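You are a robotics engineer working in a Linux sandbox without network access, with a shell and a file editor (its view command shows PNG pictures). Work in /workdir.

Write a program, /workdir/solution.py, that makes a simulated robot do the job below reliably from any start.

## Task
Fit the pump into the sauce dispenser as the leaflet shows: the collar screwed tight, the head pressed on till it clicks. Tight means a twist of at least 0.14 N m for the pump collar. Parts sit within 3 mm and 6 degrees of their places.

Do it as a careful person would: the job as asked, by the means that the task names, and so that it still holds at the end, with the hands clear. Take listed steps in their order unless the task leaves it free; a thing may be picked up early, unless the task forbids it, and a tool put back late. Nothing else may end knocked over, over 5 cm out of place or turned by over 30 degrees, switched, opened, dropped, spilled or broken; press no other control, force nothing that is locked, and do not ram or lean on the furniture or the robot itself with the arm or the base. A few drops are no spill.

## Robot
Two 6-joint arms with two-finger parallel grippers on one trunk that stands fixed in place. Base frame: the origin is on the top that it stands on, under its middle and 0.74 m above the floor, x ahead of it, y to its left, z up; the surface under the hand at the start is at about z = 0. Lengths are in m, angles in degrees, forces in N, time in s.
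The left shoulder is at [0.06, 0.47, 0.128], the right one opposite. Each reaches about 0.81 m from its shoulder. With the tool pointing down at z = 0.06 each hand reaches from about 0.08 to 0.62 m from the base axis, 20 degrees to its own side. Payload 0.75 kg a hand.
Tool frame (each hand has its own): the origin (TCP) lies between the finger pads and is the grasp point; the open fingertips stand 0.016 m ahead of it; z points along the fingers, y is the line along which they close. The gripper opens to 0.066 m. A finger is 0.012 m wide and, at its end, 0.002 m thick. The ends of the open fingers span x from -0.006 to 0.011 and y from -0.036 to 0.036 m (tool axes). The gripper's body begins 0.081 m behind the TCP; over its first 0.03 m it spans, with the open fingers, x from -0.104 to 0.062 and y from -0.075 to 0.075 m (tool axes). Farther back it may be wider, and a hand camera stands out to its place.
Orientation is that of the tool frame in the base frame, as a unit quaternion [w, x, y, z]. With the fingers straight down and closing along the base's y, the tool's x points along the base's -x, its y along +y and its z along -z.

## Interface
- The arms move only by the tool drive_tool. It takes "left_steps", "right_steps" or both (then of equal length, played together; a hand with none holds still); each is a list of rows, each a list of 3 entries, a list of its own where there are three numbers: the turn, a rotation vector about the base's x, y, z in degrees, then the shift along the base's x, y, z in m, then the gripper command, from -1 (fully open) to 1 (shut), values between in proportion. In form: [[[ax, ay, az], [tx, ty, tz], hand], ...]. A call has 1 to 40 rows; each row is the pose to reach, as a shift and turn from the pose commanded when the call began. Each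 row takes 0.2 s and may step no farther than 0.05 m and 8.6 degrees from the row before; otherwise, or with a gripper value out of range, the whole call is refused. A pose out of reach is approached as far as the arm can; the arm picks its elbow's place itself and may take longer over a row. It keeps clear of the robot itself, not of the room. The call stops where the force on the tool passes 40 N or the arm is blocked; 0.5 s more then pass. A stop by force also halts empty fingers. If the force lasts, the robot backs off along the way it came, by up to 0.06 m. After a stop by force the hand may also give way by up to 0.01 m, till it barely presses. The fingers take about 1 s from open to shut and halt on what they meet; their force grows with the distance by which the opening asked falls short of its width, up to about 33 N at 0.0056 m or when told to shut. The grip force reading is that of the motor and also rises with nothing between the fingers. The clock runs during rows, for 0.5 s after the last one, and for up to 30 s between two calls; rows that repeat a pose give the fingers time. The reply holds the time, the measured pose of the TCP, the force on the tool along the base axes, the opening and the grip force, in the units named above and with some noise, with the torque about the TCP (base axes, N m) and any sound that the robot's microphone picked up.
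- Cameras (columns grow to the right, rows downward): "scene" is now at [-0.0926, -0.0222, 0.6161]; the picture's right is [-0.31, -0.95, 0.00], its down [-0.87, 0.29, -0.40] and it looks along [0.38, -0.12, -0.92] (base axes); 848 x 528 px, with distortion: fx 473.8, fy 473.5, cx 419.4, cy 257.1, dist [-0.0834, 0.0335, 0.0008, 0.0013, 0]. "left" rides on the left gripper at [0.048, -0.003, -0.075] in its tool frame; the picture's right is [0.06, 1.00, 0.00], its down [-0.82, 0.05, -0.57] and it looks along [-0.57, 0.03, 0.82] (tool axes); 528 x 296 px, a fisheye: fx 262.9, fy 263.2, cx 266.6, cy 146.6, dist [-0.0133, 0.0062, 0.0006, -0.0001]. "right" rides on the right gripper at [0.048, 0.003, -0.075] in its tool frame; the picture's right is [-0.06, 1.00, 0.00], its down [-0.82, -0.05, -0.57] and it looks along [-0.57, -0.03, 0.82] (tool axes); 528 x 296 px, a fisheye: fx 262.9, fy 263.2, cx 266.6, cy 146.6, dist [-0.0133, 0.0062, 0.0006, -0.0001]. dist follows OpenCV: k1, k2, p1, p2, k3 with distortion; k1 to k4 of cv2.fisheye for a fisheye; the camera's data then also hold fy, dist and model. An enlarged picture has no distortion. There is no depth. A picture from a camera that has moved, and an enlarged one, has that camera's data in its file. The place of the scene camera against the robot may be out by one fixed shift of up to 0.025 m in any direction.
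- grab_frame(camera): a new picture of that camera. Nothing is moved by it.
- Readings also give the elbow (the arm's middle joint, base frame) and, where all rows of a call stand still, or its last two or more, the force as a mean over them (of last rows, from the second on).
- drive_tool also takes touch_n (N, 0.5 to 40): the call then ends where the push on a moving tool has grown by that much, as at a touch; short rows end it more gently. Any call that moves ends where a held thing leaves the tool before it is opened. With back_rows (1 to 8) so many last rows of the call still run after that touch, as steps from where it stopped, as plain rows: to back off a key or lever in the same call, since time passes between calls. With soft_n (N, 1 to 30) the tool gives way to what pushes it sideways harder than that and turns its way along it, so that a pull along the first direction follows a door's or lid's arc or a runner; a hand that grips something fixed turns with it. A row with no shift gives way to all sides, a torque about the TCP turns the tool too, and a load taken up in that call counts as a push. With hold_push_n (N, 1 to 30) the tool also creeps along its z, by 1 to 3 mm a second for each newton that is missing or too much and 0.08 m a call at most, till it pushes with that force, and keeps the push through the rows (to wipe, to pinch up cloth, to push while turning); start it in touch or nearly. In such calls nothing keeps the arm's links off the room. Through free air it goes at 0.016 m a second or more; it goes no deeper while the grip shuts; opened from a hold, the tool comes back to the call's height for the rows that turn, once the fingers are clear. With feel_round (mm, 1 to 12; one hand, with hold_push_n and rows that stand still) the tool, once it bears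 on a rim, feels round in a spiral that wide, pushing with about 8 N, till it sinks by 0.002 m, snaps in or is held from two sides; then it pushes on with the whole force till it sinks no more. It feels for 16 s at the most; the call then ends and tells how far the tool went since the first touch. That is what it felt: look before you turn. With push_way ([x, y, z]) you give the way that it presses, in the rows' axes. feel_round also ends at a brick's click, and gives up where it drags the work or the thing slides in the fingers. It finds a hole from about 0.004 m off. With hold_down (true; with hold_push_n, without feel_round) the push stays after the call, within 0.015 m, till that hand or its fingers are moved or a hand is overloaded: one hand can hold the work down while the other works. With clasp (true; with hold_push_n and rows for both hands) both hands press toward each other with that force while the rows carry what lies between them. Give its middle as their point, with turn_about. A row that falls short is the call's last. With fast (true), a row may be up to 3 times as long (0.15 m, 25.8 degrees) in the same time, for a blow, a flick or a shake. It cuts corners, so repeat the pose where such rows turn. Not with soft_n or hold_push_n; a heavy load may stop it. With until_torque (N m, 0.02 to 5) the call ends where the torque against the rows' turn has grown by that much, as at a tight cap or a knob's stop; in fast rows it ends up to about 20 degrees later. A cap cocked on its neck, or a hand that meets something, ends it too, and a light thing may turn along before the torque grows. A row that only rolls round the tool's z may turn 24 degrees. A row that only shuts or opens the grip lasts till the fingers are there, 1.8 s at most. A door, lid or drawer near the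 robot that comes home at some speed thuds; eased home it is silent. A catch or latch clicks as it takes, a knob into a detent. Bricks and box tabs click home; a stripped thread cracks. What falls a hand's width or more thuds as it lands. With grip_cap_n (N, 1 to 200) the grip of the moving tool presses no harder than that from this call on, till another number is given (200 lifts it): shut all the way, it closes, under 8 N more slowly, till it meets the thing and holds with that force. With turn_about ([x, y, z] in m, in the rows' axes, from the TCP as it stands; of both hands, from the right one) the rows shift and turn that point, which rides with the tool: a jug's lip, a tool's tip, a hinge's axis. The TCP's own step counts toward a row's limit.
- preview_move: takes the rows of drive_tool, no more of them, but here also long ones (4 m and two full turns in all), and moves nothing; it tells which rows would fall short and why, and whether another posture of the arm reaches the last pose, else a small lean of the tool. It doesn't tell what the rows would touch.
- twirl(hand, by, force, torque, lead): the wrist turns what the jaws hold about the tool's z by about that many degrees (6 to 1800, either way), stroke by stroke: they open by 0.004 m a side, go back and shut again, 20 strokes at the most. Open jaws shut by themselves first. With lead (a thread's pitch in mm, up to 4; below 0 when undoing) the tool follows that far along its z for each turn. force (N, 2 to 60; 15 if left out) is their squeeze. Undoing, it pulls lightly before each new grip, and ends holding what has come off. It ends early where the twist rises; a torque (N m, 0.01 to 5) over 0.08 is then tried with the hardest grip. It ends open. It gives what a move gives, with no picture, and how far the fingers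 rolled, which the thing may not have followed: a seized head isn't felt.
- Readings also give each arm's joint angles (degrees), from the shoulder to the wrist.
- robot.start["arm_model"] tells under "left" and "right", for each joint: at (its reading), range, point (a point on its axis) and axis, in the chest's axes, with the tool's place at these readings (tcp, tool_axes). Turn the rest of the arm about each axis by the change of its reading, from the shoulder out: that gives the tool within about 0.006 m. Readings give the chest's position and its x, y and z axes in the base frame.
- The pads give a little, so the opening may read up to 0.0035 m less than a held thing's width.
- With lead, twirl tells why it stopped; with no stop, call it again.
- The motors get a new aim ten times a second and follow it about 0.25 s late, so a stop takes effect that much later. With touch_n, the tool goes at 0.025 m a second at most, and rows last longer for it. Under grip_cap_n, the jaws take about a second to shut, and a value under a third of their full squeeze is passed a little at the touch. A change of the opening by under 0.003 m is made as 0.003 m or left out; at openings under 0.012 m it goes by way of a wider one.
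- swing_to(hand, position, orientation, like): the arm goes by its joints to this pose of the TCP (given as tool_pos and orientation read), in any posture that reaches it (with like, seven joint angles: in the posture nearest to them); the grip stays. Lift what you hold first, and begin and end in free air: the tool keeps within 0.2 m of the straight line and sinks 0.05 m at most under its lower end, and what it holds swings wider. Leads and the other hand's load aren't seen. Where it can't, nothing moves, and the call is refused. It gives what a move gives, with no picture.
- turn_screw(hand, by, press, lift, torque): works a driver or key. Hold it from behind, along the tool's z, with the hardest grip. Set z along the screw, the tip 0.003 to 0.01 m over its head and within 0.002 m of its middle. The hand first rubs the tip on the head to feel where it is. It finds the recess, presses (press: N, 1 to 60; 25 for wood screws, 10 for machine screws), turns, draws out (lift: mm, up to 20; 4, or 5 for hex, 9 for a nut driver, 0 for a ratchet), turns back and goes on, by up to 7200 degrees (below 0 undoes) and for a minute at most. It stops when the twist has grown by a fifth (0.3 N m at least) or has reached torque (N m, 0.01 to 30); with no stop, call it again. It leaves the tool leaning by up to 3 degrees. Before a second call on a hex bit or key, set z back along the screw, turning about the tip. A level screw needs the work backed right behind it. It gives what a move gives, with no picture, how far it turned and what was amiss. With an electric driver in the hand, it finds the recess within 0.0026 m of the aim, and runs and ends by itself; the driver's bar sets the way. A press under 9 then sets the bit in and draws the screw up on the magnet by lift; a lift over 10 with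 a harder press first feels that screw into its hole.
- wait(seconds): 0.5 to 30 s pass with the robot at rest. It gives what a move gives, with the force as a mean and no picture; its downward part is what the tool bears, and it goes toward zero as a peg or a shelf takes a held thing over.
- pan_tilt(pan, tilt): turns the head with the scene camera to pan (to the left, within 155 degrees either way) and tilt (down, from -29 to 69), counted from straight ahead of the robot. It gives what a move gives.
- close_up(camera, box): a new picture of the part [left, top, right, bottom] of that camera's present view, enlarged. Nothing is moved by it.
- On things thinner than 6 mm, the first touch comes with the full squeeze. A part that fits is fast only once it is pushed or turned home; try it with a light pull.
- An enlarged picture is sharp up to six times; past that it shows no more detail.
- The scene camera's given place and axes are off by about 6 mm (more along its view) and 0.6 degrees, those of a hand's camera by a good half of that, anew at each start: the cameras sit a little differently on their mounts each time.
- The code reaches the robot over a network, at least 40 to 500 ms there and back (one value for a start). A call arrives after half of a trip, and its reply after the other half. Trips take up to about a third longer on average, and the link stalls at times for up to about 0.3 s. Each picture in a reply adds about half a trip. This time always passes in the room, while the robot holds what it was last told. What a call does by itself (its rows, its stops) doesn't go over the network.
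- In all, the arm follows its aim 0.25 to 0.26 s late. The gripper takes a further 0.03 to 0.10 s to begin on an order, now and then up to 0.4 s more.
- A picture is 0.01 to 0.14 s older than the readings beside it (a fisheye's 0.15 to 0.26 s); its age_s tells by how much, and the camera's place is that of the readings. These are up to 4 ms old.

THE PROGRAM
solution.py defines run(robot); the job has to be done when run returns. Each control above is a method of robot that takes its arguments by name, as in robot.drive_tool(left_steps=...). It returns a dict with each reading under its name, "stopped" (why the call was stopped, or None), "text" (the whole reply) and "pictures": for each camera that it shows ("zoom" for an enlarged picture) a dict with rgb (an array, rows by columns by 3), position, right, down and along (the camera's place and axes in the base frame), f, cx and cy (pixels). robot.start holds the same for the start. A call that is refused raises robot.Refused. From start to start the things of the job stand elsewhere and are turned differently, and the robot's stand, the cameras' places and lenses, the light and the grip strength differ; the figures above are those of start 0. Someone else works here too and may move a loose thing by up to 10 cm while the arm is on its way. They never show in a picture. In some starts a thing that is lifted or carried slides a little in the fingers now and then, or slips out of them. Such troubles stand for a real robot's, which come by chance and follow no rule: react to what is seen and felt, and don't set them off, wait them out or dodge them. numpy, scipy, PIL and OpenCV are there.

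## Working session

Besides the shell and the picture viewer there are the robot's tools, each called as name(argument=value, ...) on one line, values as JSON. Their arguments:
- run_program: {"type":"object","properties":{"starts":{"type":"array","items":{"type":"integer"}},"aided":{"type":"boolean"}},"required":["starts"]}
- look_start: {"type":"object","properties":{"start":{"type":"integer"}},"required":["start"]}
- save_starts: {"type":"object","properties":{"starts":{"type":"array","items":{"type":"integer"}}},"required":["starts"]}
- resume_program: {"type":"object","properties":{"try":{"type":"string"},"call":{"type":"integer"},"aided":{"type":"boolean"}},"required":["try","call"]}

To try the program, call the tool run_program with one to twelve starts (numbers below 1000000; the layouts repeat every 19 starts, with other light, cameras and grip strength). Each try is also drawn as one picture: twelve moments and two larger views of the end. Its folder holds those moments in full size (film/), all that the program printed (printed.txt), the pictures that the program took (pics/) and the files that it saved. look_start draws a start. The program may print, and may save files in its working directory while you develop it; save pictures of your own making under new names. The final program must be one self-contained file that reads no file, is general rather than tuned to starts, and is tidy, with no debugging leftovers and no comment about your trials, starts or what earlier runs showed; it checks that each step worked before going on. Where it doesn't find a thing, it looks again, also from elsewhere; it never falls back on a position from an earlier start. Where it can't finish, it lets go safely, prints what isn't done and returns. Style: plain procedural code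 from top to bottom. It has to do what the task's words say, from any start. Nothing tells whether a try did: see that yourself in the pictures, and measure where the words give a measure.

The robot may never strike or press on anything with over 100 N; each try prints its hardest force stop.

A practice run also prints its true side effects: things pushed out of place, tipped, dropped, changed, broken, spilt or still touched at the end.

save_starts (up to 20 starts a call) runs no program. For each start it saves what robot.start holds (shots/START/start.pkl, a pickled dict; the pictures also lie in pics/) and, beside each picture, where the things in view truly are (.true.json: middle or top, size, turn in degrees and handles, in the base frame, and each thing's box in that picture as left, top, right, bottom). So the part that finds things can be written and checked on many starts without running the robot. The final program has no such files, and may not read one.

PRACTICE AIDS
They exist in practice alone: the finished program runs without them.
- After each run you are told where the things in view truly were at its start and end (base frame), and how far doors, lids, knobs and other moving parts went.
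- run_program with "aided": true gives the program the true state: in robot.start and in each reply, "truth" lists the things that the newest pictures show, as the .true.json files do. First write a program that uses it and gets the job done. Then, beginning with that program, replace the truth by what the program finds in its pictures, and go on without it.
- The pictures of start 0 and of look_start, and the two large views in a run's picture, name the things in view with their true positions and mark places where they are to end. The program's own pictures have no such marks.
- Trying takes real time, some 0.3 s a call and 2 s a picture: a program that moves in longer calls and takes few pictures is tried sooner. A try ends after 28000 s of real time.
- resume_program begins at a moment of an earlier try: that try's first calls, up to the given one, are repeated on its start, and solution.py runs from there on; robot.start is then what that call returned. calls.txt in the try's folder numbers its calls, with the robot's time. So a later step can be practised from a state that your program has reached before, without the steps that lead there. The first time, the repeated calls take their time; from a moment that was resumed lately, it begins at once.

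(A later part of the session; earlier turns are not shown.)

View /workdir/pics/m1.png

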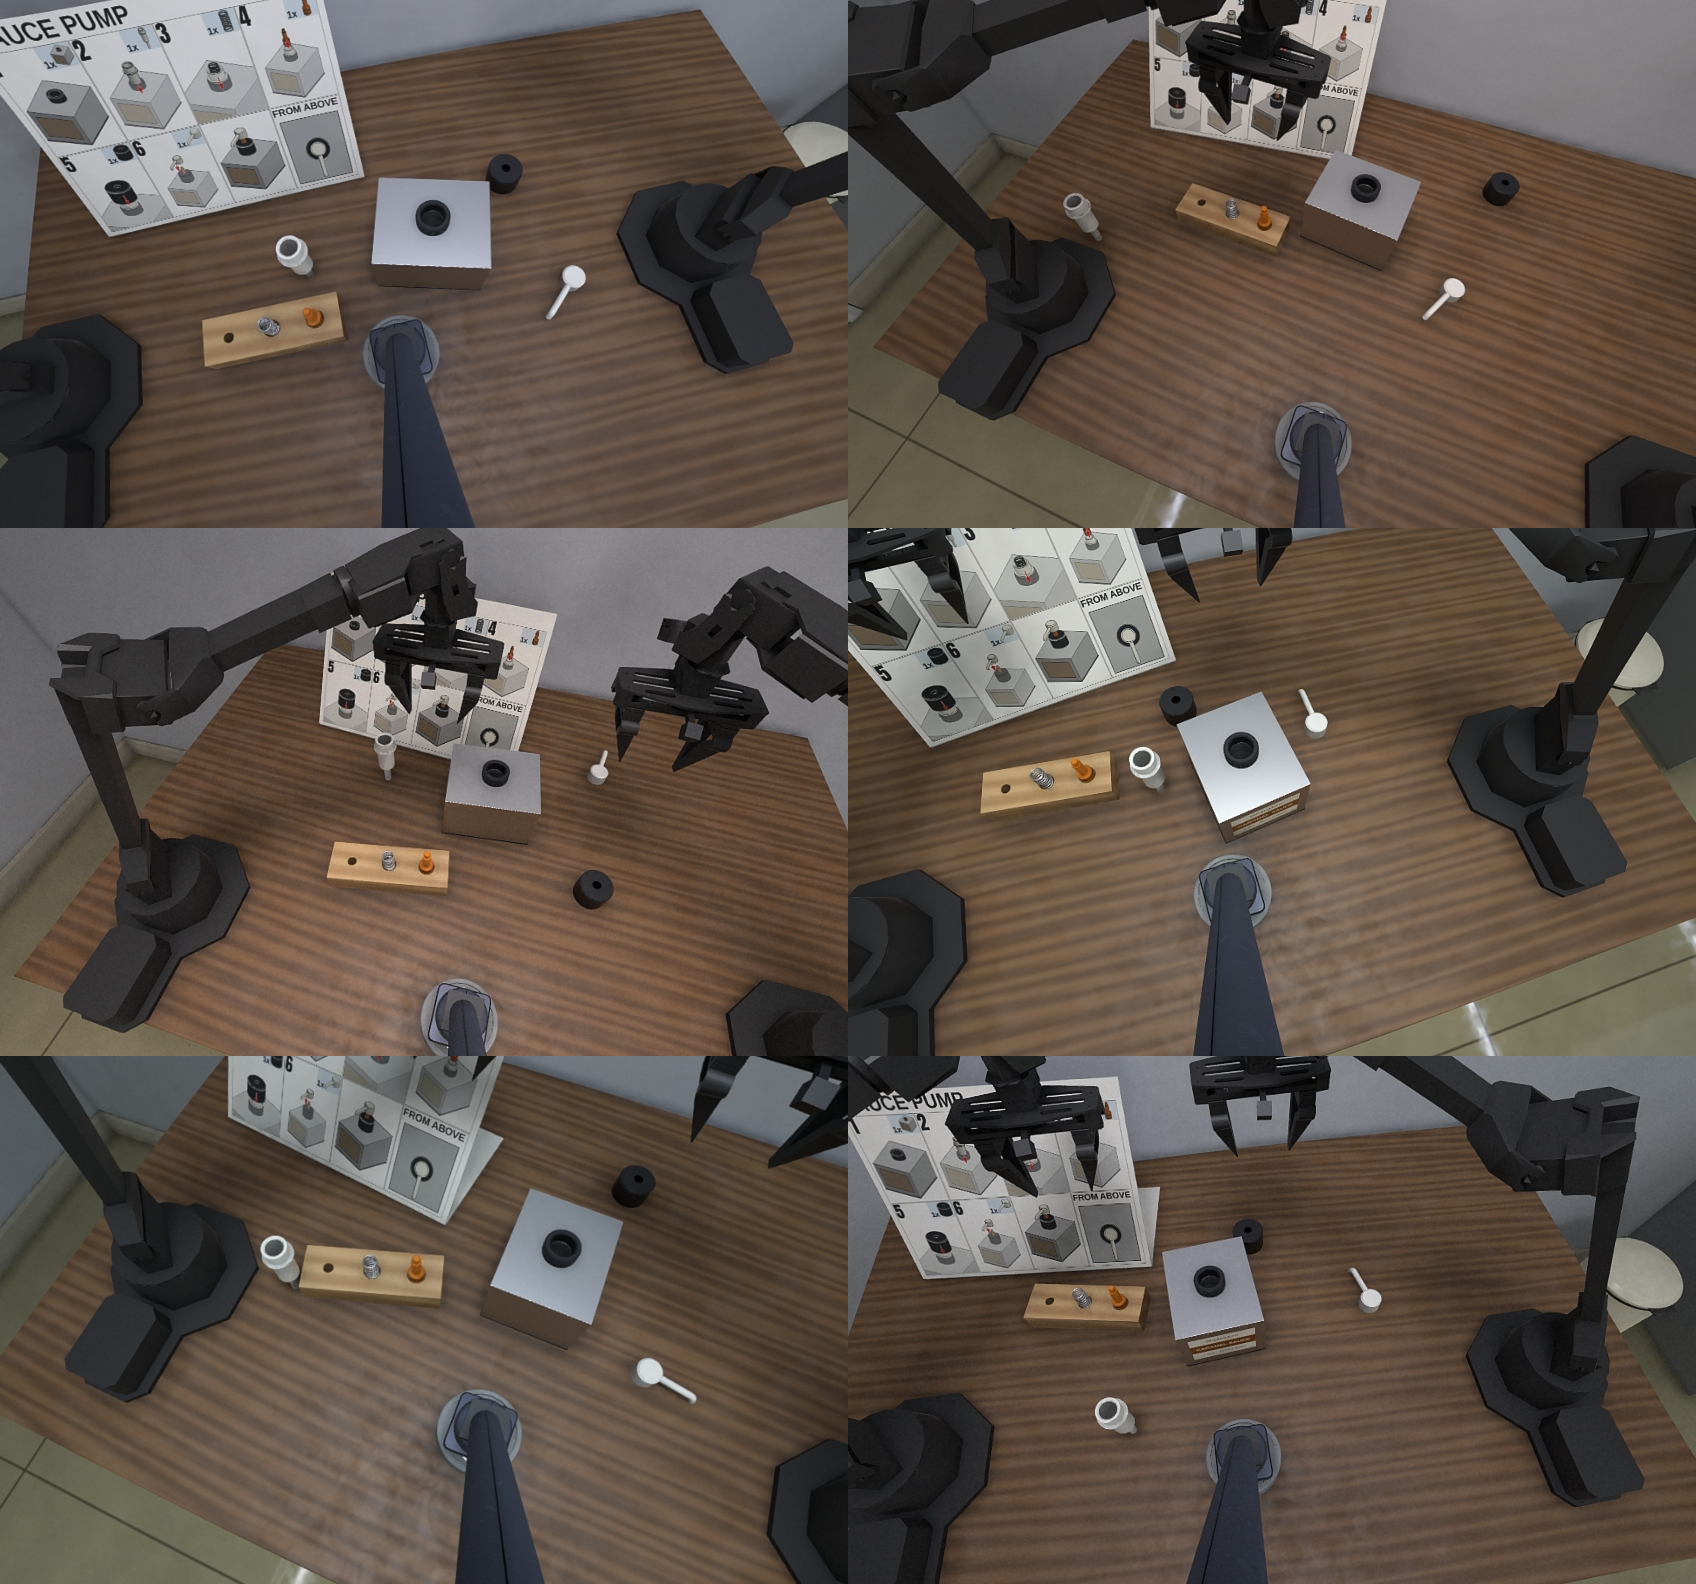

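View /workdir/pics/m2.png

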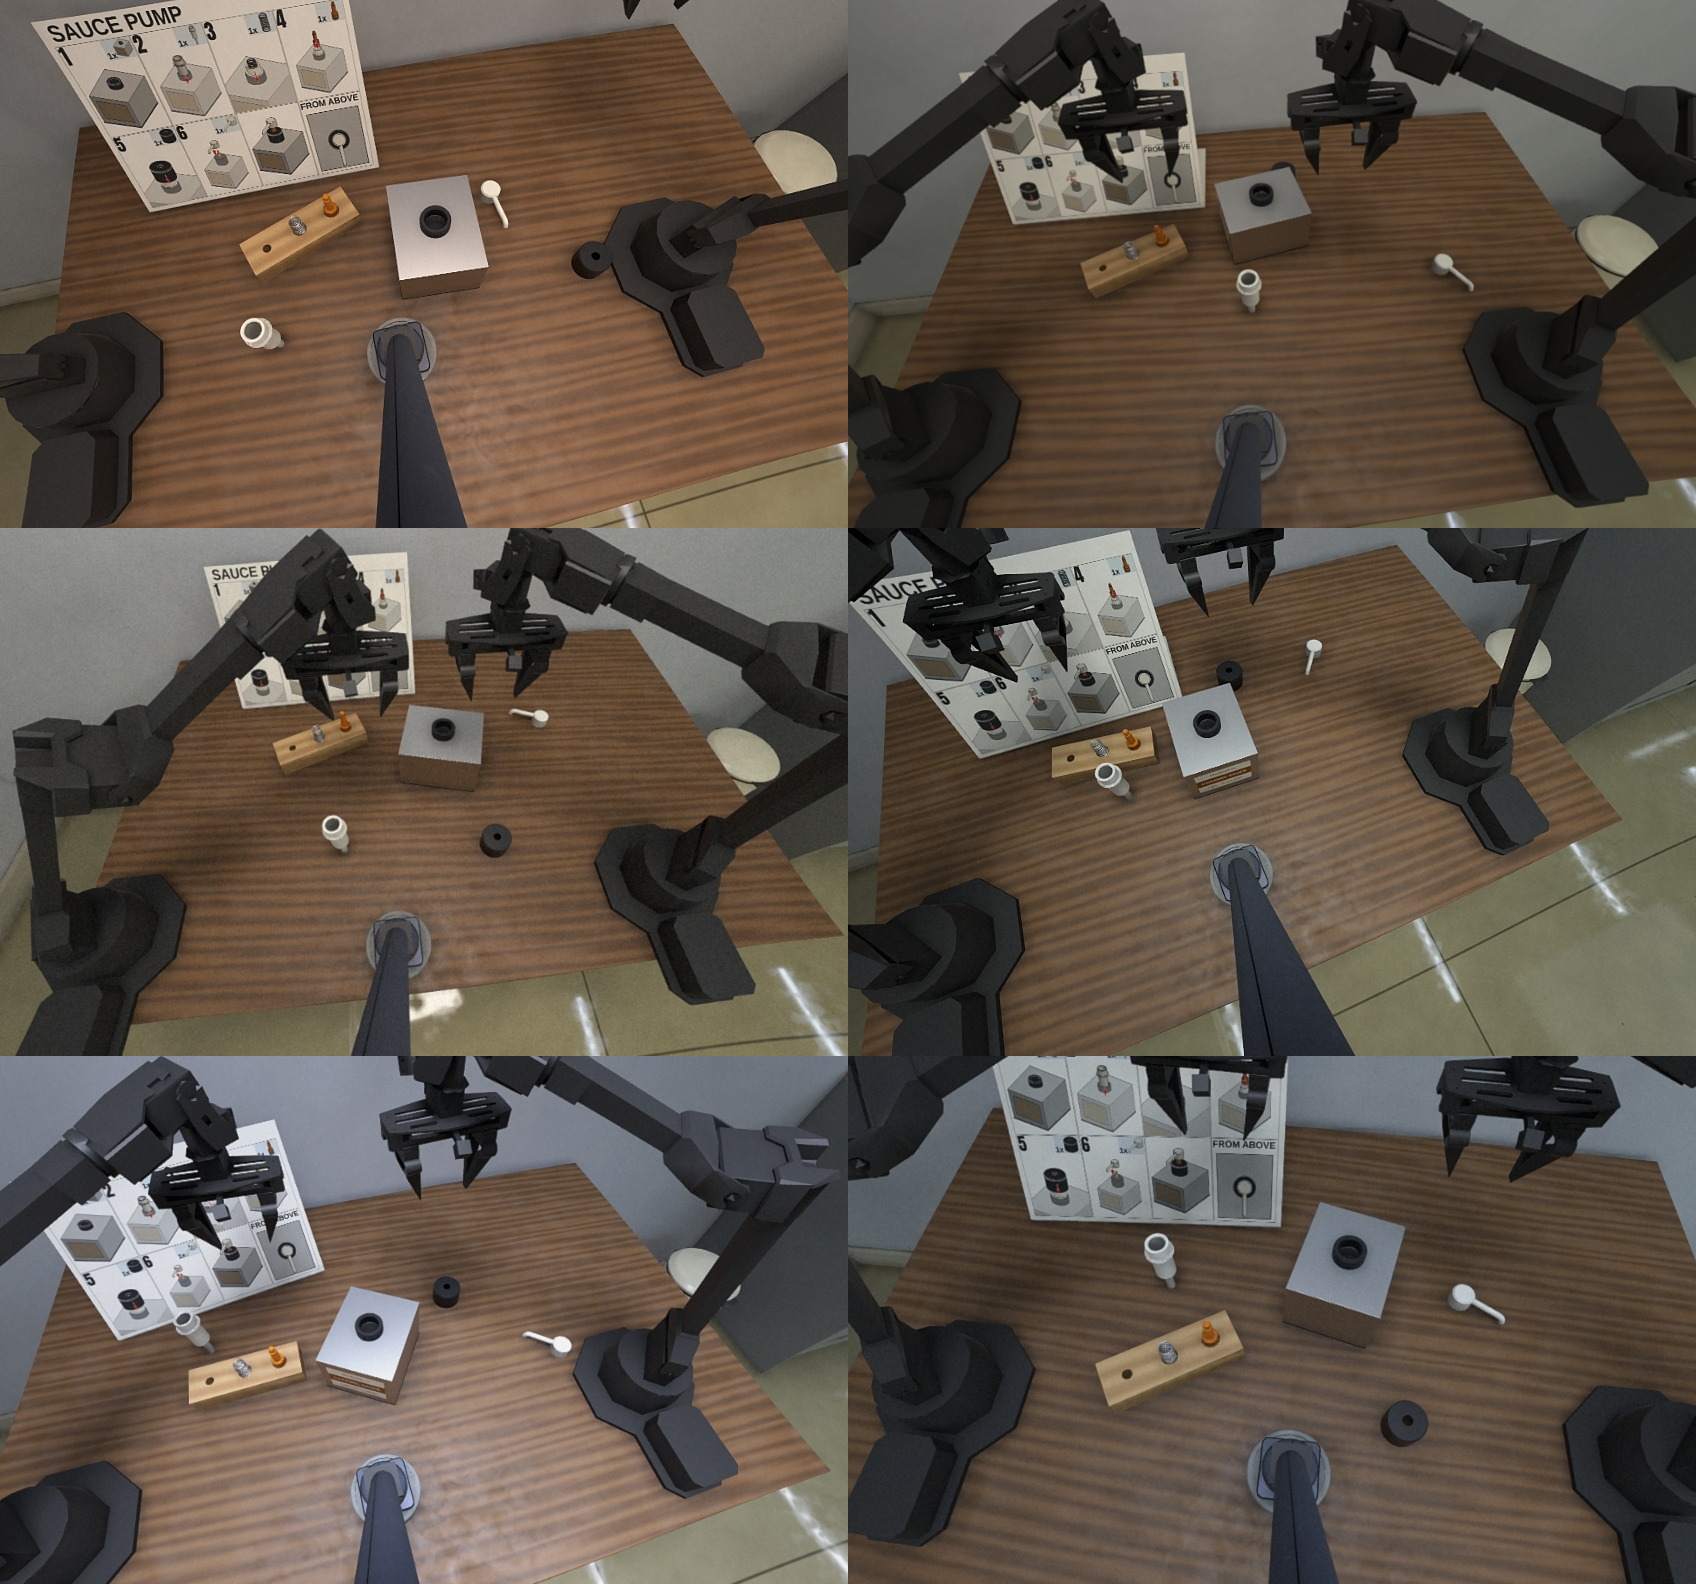

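```bash
cd /workdir; cat > solution.py <<'EOF'
import numpy as np, json
from PIL import Image
def run(robot):
    print(json.dumps(robot.start['truth']))
    for b in ([30,0,220,130],[190,0,380,120],[90,110,260,220],[220,90,390,200],[230,305,300,360],[235,180,365,285],[375,165,515,300],[560,230,625,290]):
        robot.close_up(camera='scene',box=b)
    r=robot.pan_tilt(pan=-12,tilt=69)
    print(r['text'])
    print([m for m in dir(robot) if not m.startswith('_')])
EOF
```

```text
(no output)
```

run_program(starts=[12], aided=true)

```text
start 12: the program ran to its end; ended at 3 s after 9 calls; force stops 0; side effects: none; picture: runs/003_start12/film.png
truly, at the start (base frame, m): sauce dispenser middle [0.157, -0.085, 0.06], turned 86.0 degrees; pump barrel middle [0.059, 0.182, 0.056], turned -16.0 degrees; pump spring middle [0.229, 0.122, 0.046], turned -69.0 degrees; pump plunger middle [0.25, 0.066, 0.055], turned -69.0 degrees; pump collar middle [0.077, -0.329, 0.019], turned -62.0 degrees; pump head middle [0.212, -0.21, 0.012], turned -82.0 degrees; pump leaflet middle [0.436, 0.181, 0.133], turned -91.0 degrees
truly, at the end (base frame, m): sauce dispenser middle [0.157, -0.085, 0.06], turned 86.0 degrees; pump barrel middle [0.059, 0.182, 0.056], turned -16.0 degrees; pump spring middle [0.229, 0.122, 0.046], turned -69.0 degrees; pump plunger middle [0.25, 0.066, 0.055], turned -69.0 degrees; pump collar middle [0.077, -0.329, 0.019], turned -62.0 degrees; pump head middle [0.212, -0.21, 0.012], turned -82.0 degrees; pump leaflet middle [0.436, 0.181, 0.133], turned -91.0 degrees
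[{"name": "sauce dispenser", "centre": [0.157, -0.085, 0.06], "size": [0.124, 0.15, 0.12], "yaw": 86.0, "tilt": 0, "foot_top_z": [0.0, 0.12]}, {"name": "pump barrel", "centre": [0.059, 0.182, 0.056], "size": [0.04, 0.04, 0.112], "yaw": -16.0, "tilt": 0, "foot_top_z": [0.0, 0.112]}, {"name": "pump spring", "centre": [0.229, 0.122, 0.046], "size": [0.02, 0.02, 0.04], "yaw": -69.0, "tilt": 0, "foot_top_z": [0.026, 0.066]}, {"name": "pump plunger", "centre": [0.25, 0.066, 0.055], "size": [0.022, 0.022, 0.058], "yaw": -69.0, "tilt": 0, "foot_top_z": [0.026, 0.084]}, {"name": "pump collar", "centre": [0.077, -0.329, 0.019], "size": [0.053, 0.053, 0.038], "yaw": -62.0, "tilt": 0, "foot_top_z": [0.0, 0.038]}, {"name": "pump head", "centre": [0.212, -0.21, 0.012], "size": [0.034, 0.089, 0.024], "yaw": -82.0, "tilt": 0, "foot_top_z": [0.0, 0.024]}, {"name": "pump leaflet", "centre": [0.436, 0.181, 0.133], "size": [0.42, 0.193, 0.265], "yaw": -91.0, "tilt": 0, "foot_top_z": [0.0, 0.265]}]
time: 3.4
left_tool_pos: [0.3971, 0.4704, 0.2934]
left_orientation: [-0.007, 0.001, 1.0, 0.0]
left_contact_force: [-1.2, -0.6, 0.8]
left_ft_torque: [0.08, 0.13, 0.04]
left_gripper_width: 0.066
left_finger_force: 0.0
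left_joint angles: [0.0, -2.4, 0.0, 80.3, 0.0, 103.0, -0.2]
left_elbow: [0.1072, 0.4701, 0.4298]
right_tool_pos: [0.3036, -0.3899, 0.3002]
right_orientation: [-0.005, -0.001, 1.0, -0.002]
right_contact_force: [-1.6, 0.6, -2.1]
right_ft_torque: [-0.02, -0.19, -0.08]
right_gripper_width: 0.066
right_finger_force: 0.0
right_joint angles: [18.2, -17.5, 0.0, 94.4, 0.0, 103.8, 18.0]
right_elbow: [0.0278, -0.48, 0.432]
chest position: [0.0, 0.0, 0.128]
chest axes: [[1.0, 0.0, 0.0], [0.0, 1.0, 0.0], [0.0, 0.0, 1.0]]
head pan, tilt: [-12.1, 68.8]
['Refused', 'start']
```

```bash
cd /workdir; ls -R runs/003_start12; cat runs/003_start12/calls.txt; cat runs/003_start12/pics/001*.json; python3 -c "
from PIL import Image
import glob
fs=sorted(glob.glob('runs/003_start12/pics/*zoom*.png'))
print([(f,Image.open(f).size) for f in fs])
for g in range(2):
    W=Image.new('RGB',(1700,1300))
    for i in range(4):
        im=Image.open(fs[g*4+i]); im.thumbnail((850,650)); W.paste(im,((i%2)*850,(i//2)*650))
    W.save(f'pics/z{g}.png')
"
```

```text
runs/003_start12:
calls.txt
film
film.png
pics
printed.txt
solution.py

runs/003_start12/film:
00_0s.png
01_0s.png
02_0s.png
03_0s.png
04_0s.png
05_0s.png
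06_3s.png
07_3s.png
08_3s.png
09_3s.png
10_3s.png
11_3s.png

runs/003_start12/pics:
000_left.json
000_left.png
000_right.json
000_right.png
000_scene.json
000_scene.png
001_zoom.json
001_zoom.png
002_zoom.json
002_zoom.png
003_zoom.json
003_zoom.png
004_zoom.json
004_zoom.png
005_zoom.json
005_zoom.png
006_zoom.json
006_zoom.png
007_zoom.json
007_zoom.png
008_zoom.json
008_zoom.png
1 0.1 s close_up
2 0.4 s close_up
3 0.8 s close_up
4 1.0 s close_up
5 1.3 s close_up
6 1.6 s close_up
7 1.9 s close_up
8 2.1 s close_up
9 3.4 s pan_tilt
{"position": [-0.0946, -0.0148, 0.6135], "right": [-0.2198, -0.9755, 0.0], "down": [-0.9092, 0.2049, -0.3624], "along": [0.3535, -0.0797, -0.932], "f": 1486.6, "cx": 1576.0, "cy": 1015.1, "age_s": 0.047}[('runs/003_start12/pics/001_zoom.png', (848, 527)), ('runs/003_start12/pics/002_zoom.png', (848, 527)), ('runs/003_start12/pics/003_zoom.png', (848, 527)), ('runs/003_start12/pics/004_zoom.png', (848, 527)), ('runs/003_start12/pics/005_zoom.png', (848, 527)), ('runs/003_start12/pics/006_zoom.png', (848, 527)), ('runs/003_start12/pics/007_zoom.png', (848, 527)), ('runs/003_start12/pics/008_zoom.png', (848, 527))]
```

View /workdir/pics/z0.png

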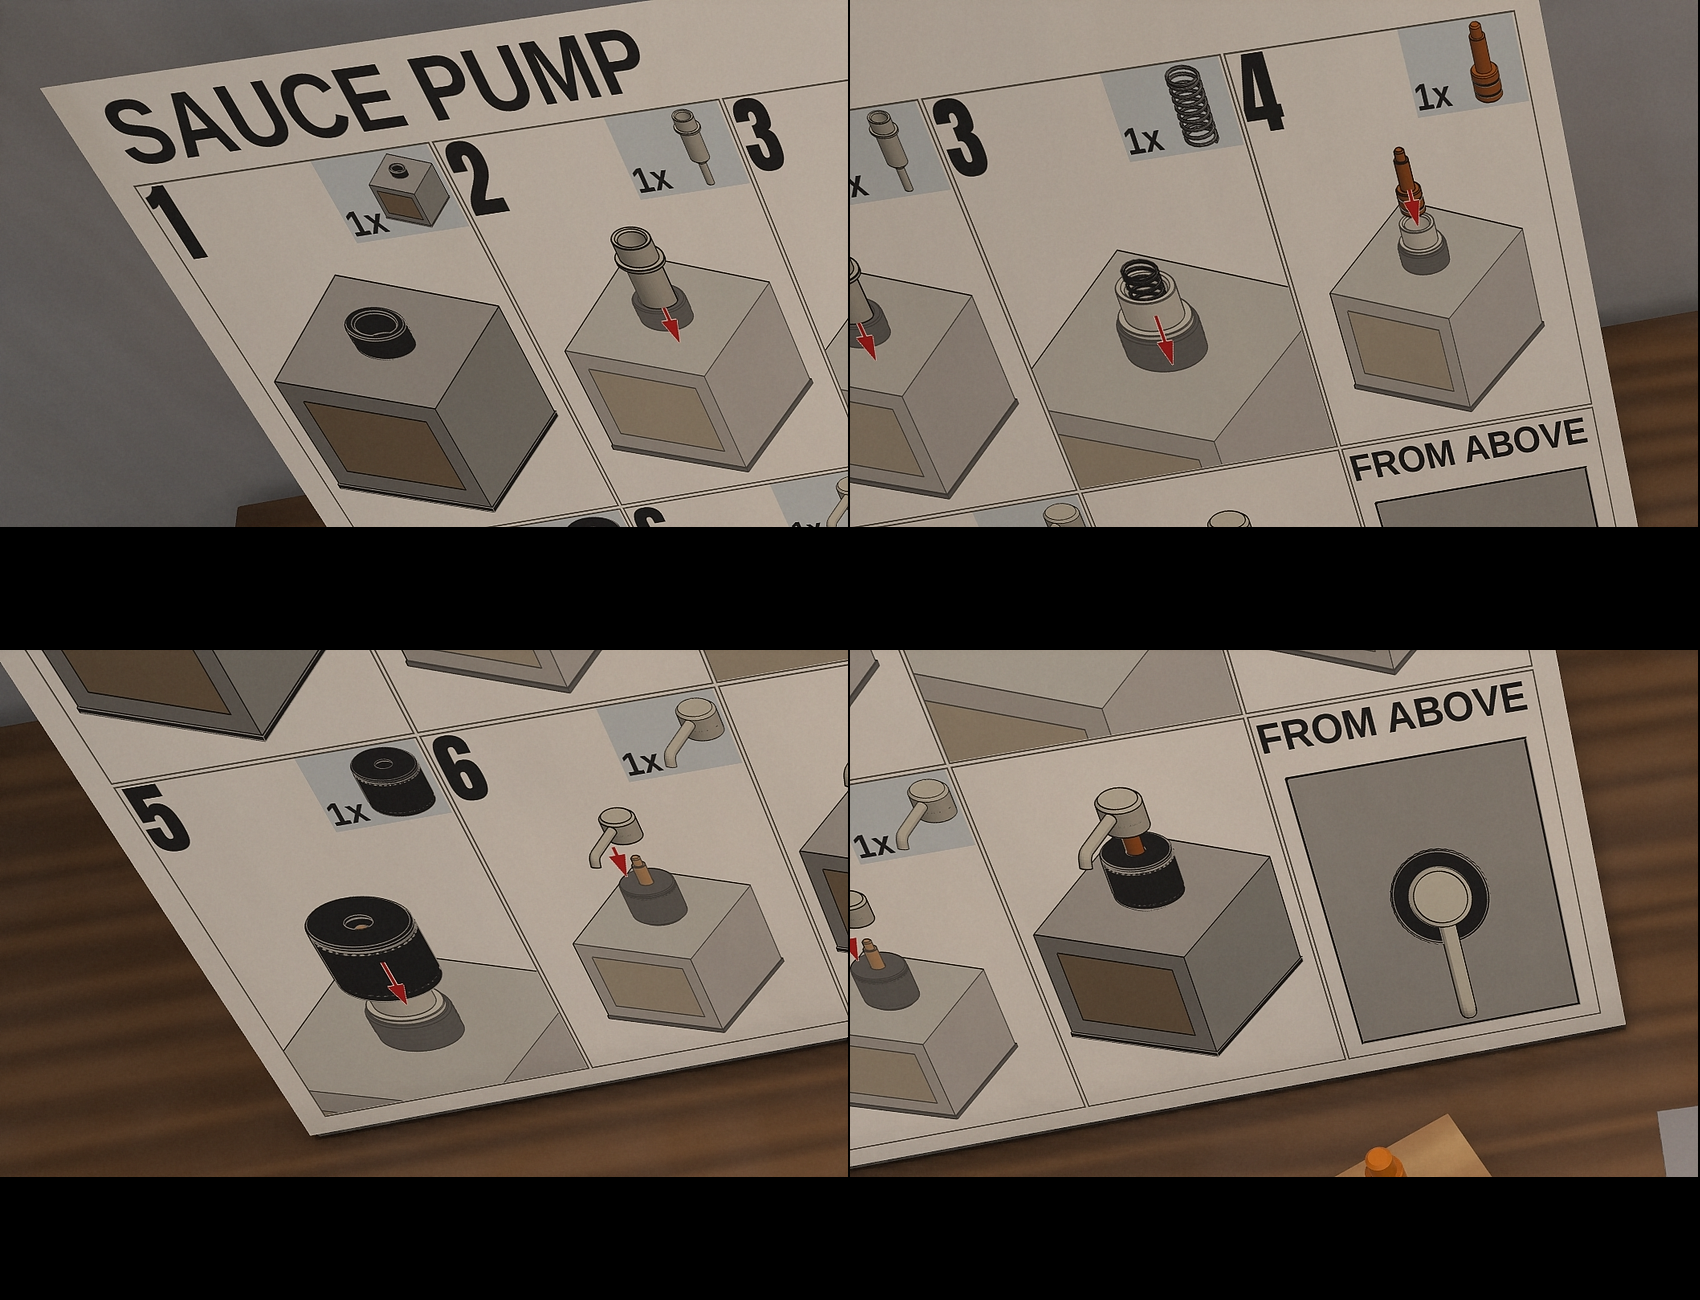

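View /workdir/pics/z1.png

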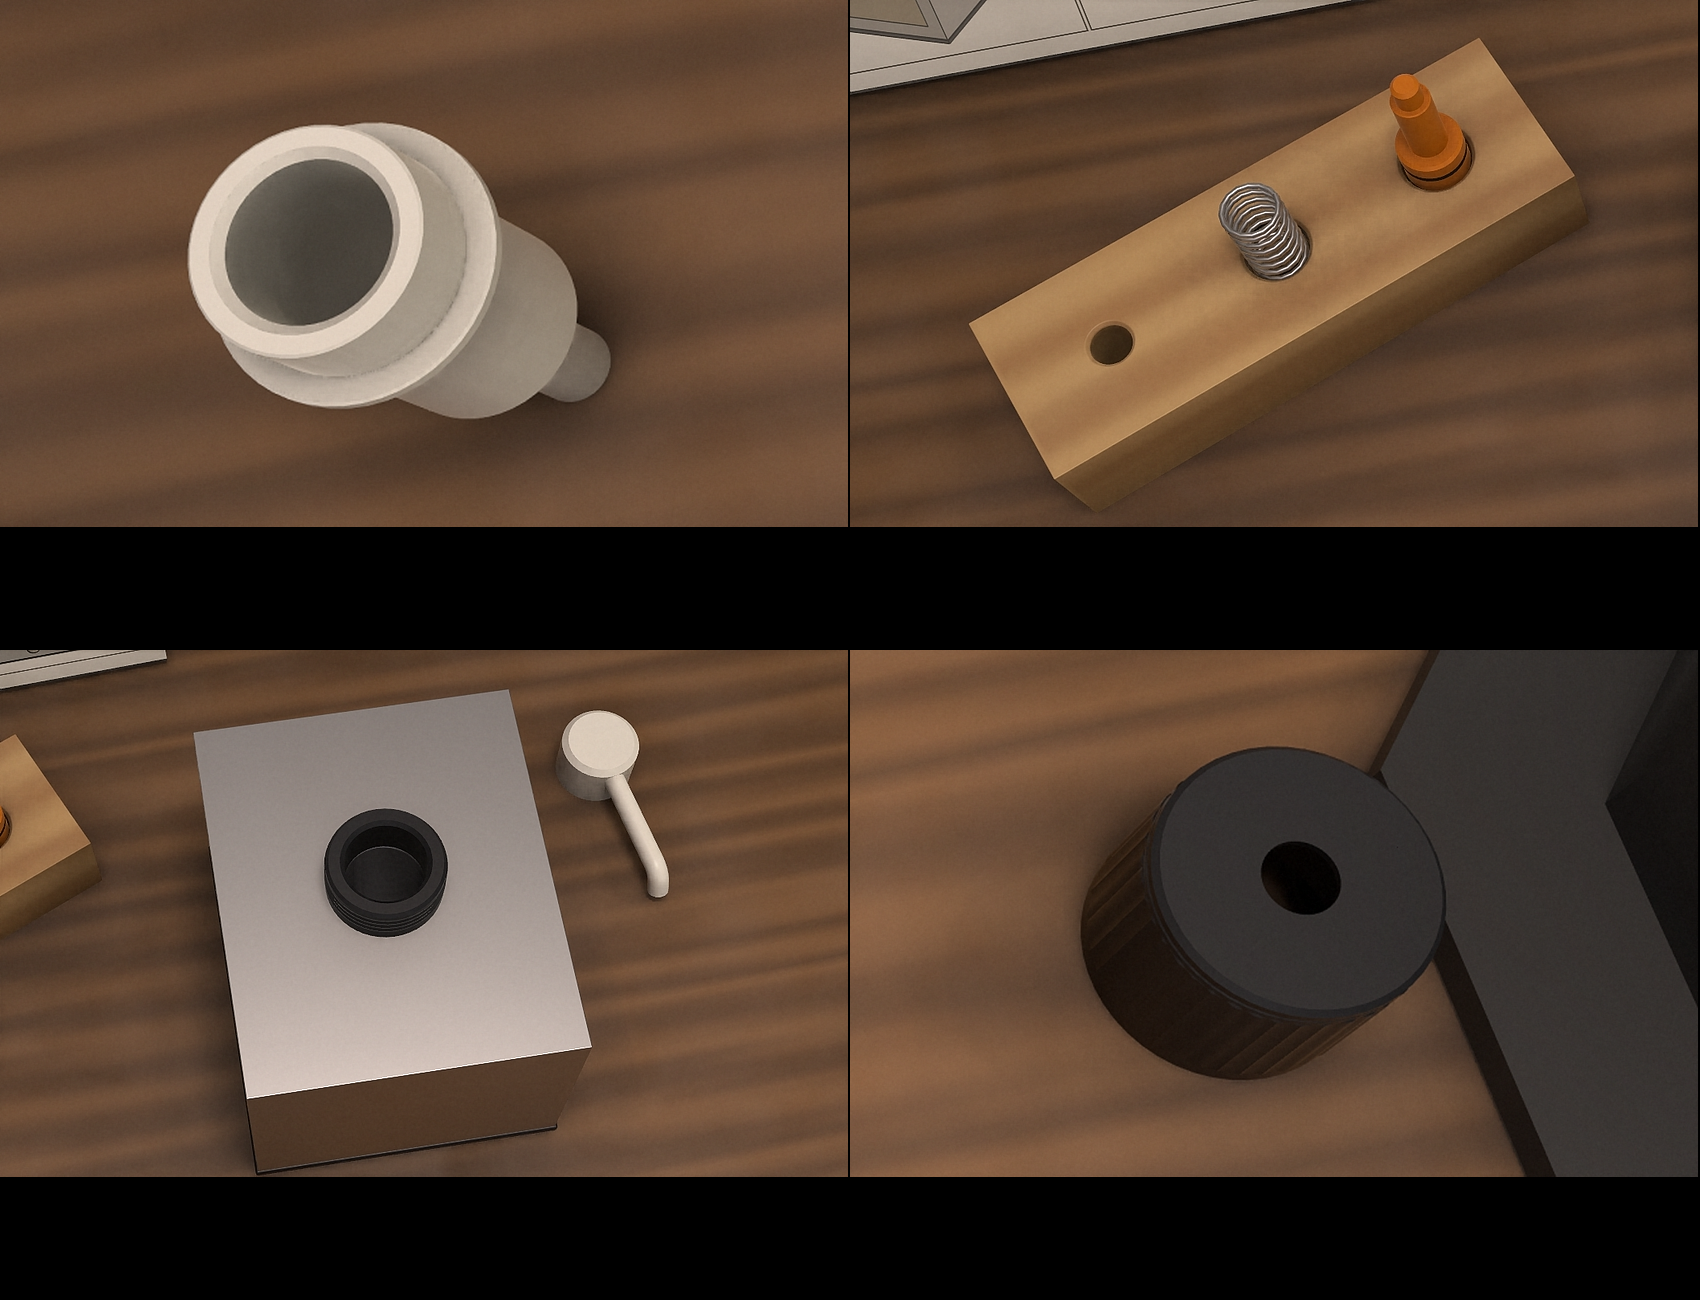

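```bash
cd /workdir; mkdir -p dev; cat > dev/explib.py <<'EOF'
import numpy as np, json, pickle, time
from scipy.spatial.transform import Rotation as Rot
np.set_printoptions(precision=4,suppress=True,linewidth=200)
DOWN=np.diag([-1.,1,-1])
def rz(a): return Rot.from_euler('z',a,degrees=True).as_matrix()
def rv(v): return Rot.from_rotvec(v,degrees=True).as_matrix()
def vr(R): return Rot.from_matrix(R).as_rotvec(degrees=True)
S={}
def init(robot):
    S['robot']=robot; S['r']=robot.start; S['g']={'left':-1,'right':-1}
def pose(h,r=None):
    r=r or S['r']; q=r[h+'_orientation']
    return np.array(r[h+'_tool_pos']),Rot.from_quat([q[1],q[2],q[3],q[0]]).as_matrix()
def shift(h,d,w=(0,0,0),step=0.03,astep=6,hold=0,g=None,**kw):
    d=np.array(d,float); w=np.array(w,float)
    if g is not None: S['g'][h]=g
    n=int(max(1,np.ceil(np.linalg.norm(d)/step),np.ceil(np.linalg.norm(w)/astep)))
    rows=[[(w*(i+1)/n).tolist(),(d*(i+1)/n).tolist(),S['g'][h]] for i in range(n)]
    rows+=[rows[-1]]*hold
    S['r']=S['robot'].drive_tool(**{h+'_steps':rows},**kw)
    return S['r']
def goto(h,p,R,n=1,verbose=False,**kw):
    for i in range(n):
        p0,R0=pose(h)
        r=shift(h,np.array(p)-p0,vr(R@R0.T),**kw)
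        p1,R1=pose(h)
        if verbose: print(' err mm',(p1-p)*1e3,'deg',vr(R1@R.T),'F',r[h+'_contact_force'],r['stopped'],r['time'])
    return r
def truth(name,r=None):
    for t in (r or S['robot'].start)['truth']:
        if name in t['name']: return t
EOF
cat > dev/e1.py <<'EOF'
def run(robot):
    init(robot)
    d=np.array(truth('dispenser')['centre'])
    r=goto('right',[0.25,-0.3,0.3],DOWN,verbose=True)
    print(r['text']); print(r.keys(), r['pictures'].keys())
    for z in (0.25,0.2,0.16):
        goto('left',[d[0],d[1],z],DOWN,n=4,verbose=True)
        r=robot.grab_frame(camera='left'); print({k:v for k,v in r['pictures']['left'].items() if k!='rgb'})
        r=robot.close_up(camera='left',box=[0,0,528,296]); print({k:(v if k!='rgb' else v.shape) for k,v in r['pictures']['zoom'].items()})
        r=robot.close_up(camera='left',box=[166,0,366,150]); print({k:(v if k!='rgb' else v.shape) for k,v in r['pictures']['zoom'].items()})
    print(r['text'])
    robot.grab_frame(camera='scene')
    for ax in range(3):
        for s in (1,1,1,1,1,1,-1,-1,-1,-1,-1,-1):
            dd=np.zeros(3); dd[ax]=0.001*s
            p0,R0=pose('left'); r=shift('left',dd); p1,R1=pose('left')
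            print(ax,s,(p1-p0)*1e3,r['left_joint angles'],r['left_contact_force'])
    r=robot.preview_move(left_steps=[[[0,0,0],[-0.2,0,0],-1],[[0,0,0],[0.9,0,0],-1]]); print(r)
EOF
cat dev/explib.py dev/e1.py > solution.py
python3 -c "
import json
for s in range(19):
    print(s,{t['name'].split()[-1]:t['size'] for t in json.load(open(f'shots/{s}/pics/000_scene.true.json'))['things'] if 'leaf' not in t['name']})
" | cut -d' ' -f2- | sort | uniq -c
```

```text
     16 {'dispenser': [0.124, 0.15, 0.12], 'barrel': [0.04, 0.04, 0.112], 'spring': [0.02, 0.02, 0.04], 'plunger': [0.022, 0.022, 0.058], 'collar': [0.053, 0.053, 0.038], 'head': [0.034, 0.089, 0.024], 'block': [0.19, 0.064, 0.036]}
      2 {'dispenser': [0.124, 0.15, 0.12], 'barrel': [0.04, 0.04, 0.112], 'spring': [0.02, 0.02, 0.04], 'plunger': [0.022, 0.022, 0.058], 'collar': [0.053, 0.053, 0.038], 'head': [0.034, 0.089, 0.024]}
      1 {'dispenser': [0.124, 0.15, 0.12], 'spring': [0.02, 0.02, 0.04], 'plunger': [0.022, 0.022, 0.058], 'collar': [0.053, 0.053, 0.038], 'head': [0.034, 0.089, 0.024]}
```

run_program(starts=[0], aided=true)

```text
start 0: the program ran to its end; ended at 43 s after 60 calls; force stops 0; side effects: none; picture: runs/004_start0/film.png
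truly, at the start (base frame, m): sauce dispenser middle [0.205, -0.024, 0.06], turned -114.0 degrees; pump barrel middle [0.296, 0.135, 0.056], turned -8.0 degrees; pump spring middle [0.136, 0.194, 0.046], turned -64.0 degrees; pump plunger middle [0.162, 0.14, 0.055], turned -64.0 degrees; pump collar middle [0.17, -0.195, 0.019], turned 84.0 degrees; pump head middle [0.075, -0.256, 0.012], turned -94.0 degrees; pump leaflet middle [0.469, 0.251, 0.133], turned -80.0 degrees; pump parts block middle [0.136, 0.194, 0.018], turned -64.0 degrees
truly, at the end (base frame, m): sauce dispenser middle [0.243, -0.067, 0.06], turned -109.0 degrees; pump barrel middle [0.296, 0.135, 0.056], turned -8.0 degrees; pump spring middle [0.136, 0.194, 0.046], turned -64.0 degrees; pump plunger middle [0.162, 0.14, 0.055], turned -64.0 degrees; pump collar middle [0.17, -0.195, 0.019], turned 84.0 degrees; pump head middle [0.075, -0.256, 0.012], turned -94.0 degrees; pump parts block middle [0.136, 0.194, 0.018], turned -64.0 degrees; pump leaflet middle [0.469, 0.251, 0.133], turned -80.0 degrees
, -5.7]
2 1 [-0.1 -0.2  1.3] [73.6, 32.5, 0.0, 53.9, 0.1, 92.7, 73.4] [-3.3, 15.4, -5.5]
2 1 [-0.1  0.2  0.2] [73.6, 32.5, 0.0, 53.9, 0.1, 92.8, 73.4] [-4.6, 14.0, -5.9]
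2 1 [0.  0.  2.7] [73.6, 32.5, 0.0, 53.3, 0.1, 93.2, 73.4] [-4.8, 17.3, -5.5]
2 1 [ 0.2 -0.5  1.4] [73.6, 32.5, 0.0, 52.9, 0.1, 93.5, 73.4] [-4.3, 17.4, -6.4]
2 1 [ 0.1 -0.3  1.5] [73.6, 32.9, 0.0, 52.1, 0.1, 94.2, 73.5] [-4.8, 16.8, -5.3]
2 1 [0.  0.1 0. ] [73.6, 33.0, 0.0, 51.9, 0.0, 94.4, 73.5] [-4.3, 17.6, -5.7]
2 -1 [ 0.  -0.1  0. ] [73.6, 33.0, 0.0, 51.9, 0.0, 94.4, 73.5] [-4.5, 15.9, -4.3]
2 -1 [ 0.  -0.1  0. ] [73.6, 33.0, 0.0, 51.9, 0.0, 94.4, 73.5] [-0.3, 4.7, 0.3]
2 -1 [ 0.  -0.1 -0.1] [73.6, 33.0, 0.0, 51.9, 0.0, 94.3, 73.5] [0.0, 4.1, 1.0]
2 -1 [ 0.2 -0.7 -0.3] [73.6, 33.0, 0.0, 51.9, 0.0, 94.1, 73.5] [1.4, -2.7, 3.6]
2 -1 [-0.2  0.2 -2.8] [73.6, 33.1, 0.0, 52.4, 0.0, 93.8, 73.5] [2.5, -5.7, 4.9]
2 -1 [-0.4 -0.2 -0.1] [73.7, 33.1, 0.0, 52.4, 0.0, 93.7, 73.6] [1.2, -1.5, 3.5]
{'stopped': None, 'text': "left hand would fall short: row 1, 2 (row 1: the arm would meet the robot's body; short by 0.011 m and 0.0 degrees; no clear posture reaches the last pose from here)", 'left hand would fall short': "row 1, 2 (row 1: the arm would meet the robot's body; short by 0.011 m and 0.0 degrees; no clear posture reaches the last pose from here)", 'truth': [{'name': 'sauce dispenser', 'centre': [0.243, -0.067, 0.06], 'size': [0.124, 0.15, 0.12], 'yaw': -109.0, 'tilt': 0, 'foot_top_z': [0.0, 0.12]}, {'name': 'pump barrel', 'centre': [0.296, 0.135, 0.056], 'size': [0.04, 0.04, 0.112], 'yaw': -8.0, 'tilt': 0, 'foot_top_z': [0.0, 0.112]}, {'name': 'pump spring', 'centre': [0.136, 0.194, 0.046], 'size': [0.02, 0.02, 0.04], 'yaw': -64.0, 'tilt': 0, 'foot_top_z': [0.026, 0.066]}, {'name': 'pump plunger', 'centre': [0.162, 0.14, 0.055], 'size': [0.022, 0.022, 0.058], 'yaw': -64.0, 'tilt': 0, 'foot_top_z': [0.026, 0.084]}, {'name': 'pump collar', 'centre': [0.17, -0.195, 0.019], 'size':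 [0.053, 0.053, 0.038], 'yaw': 84.0, 'tilt': 0, 'foot_top_z': [0.0, 0.038]}, {'name': 'pump head', 'centre': [0.075, -0.256, 0.012], 'size': [0.034, 0.089, 0.024], 'yaw': -94.0, 'tilt': 0, 'foot_top_z': [0.0, 0.024]}, {'name': 'pump parts block', 'centre': [0.136, 0.194, 0.018], 'size': [0.19, 0.064, 0.036], 'yaw': -64.0, 'tilt': 0, 'foot_top_z': [0.0, 0.036]}, {'name': 'pump leaflet', 'centre': [0.469, 0.251, 0.133], 'size': [0.42, 0.193, 0.265], 'yaw': -80.0, 'tilt': 0, 'foot_top_z': [0.0, 0.265]}], 'pictures': {}}
```

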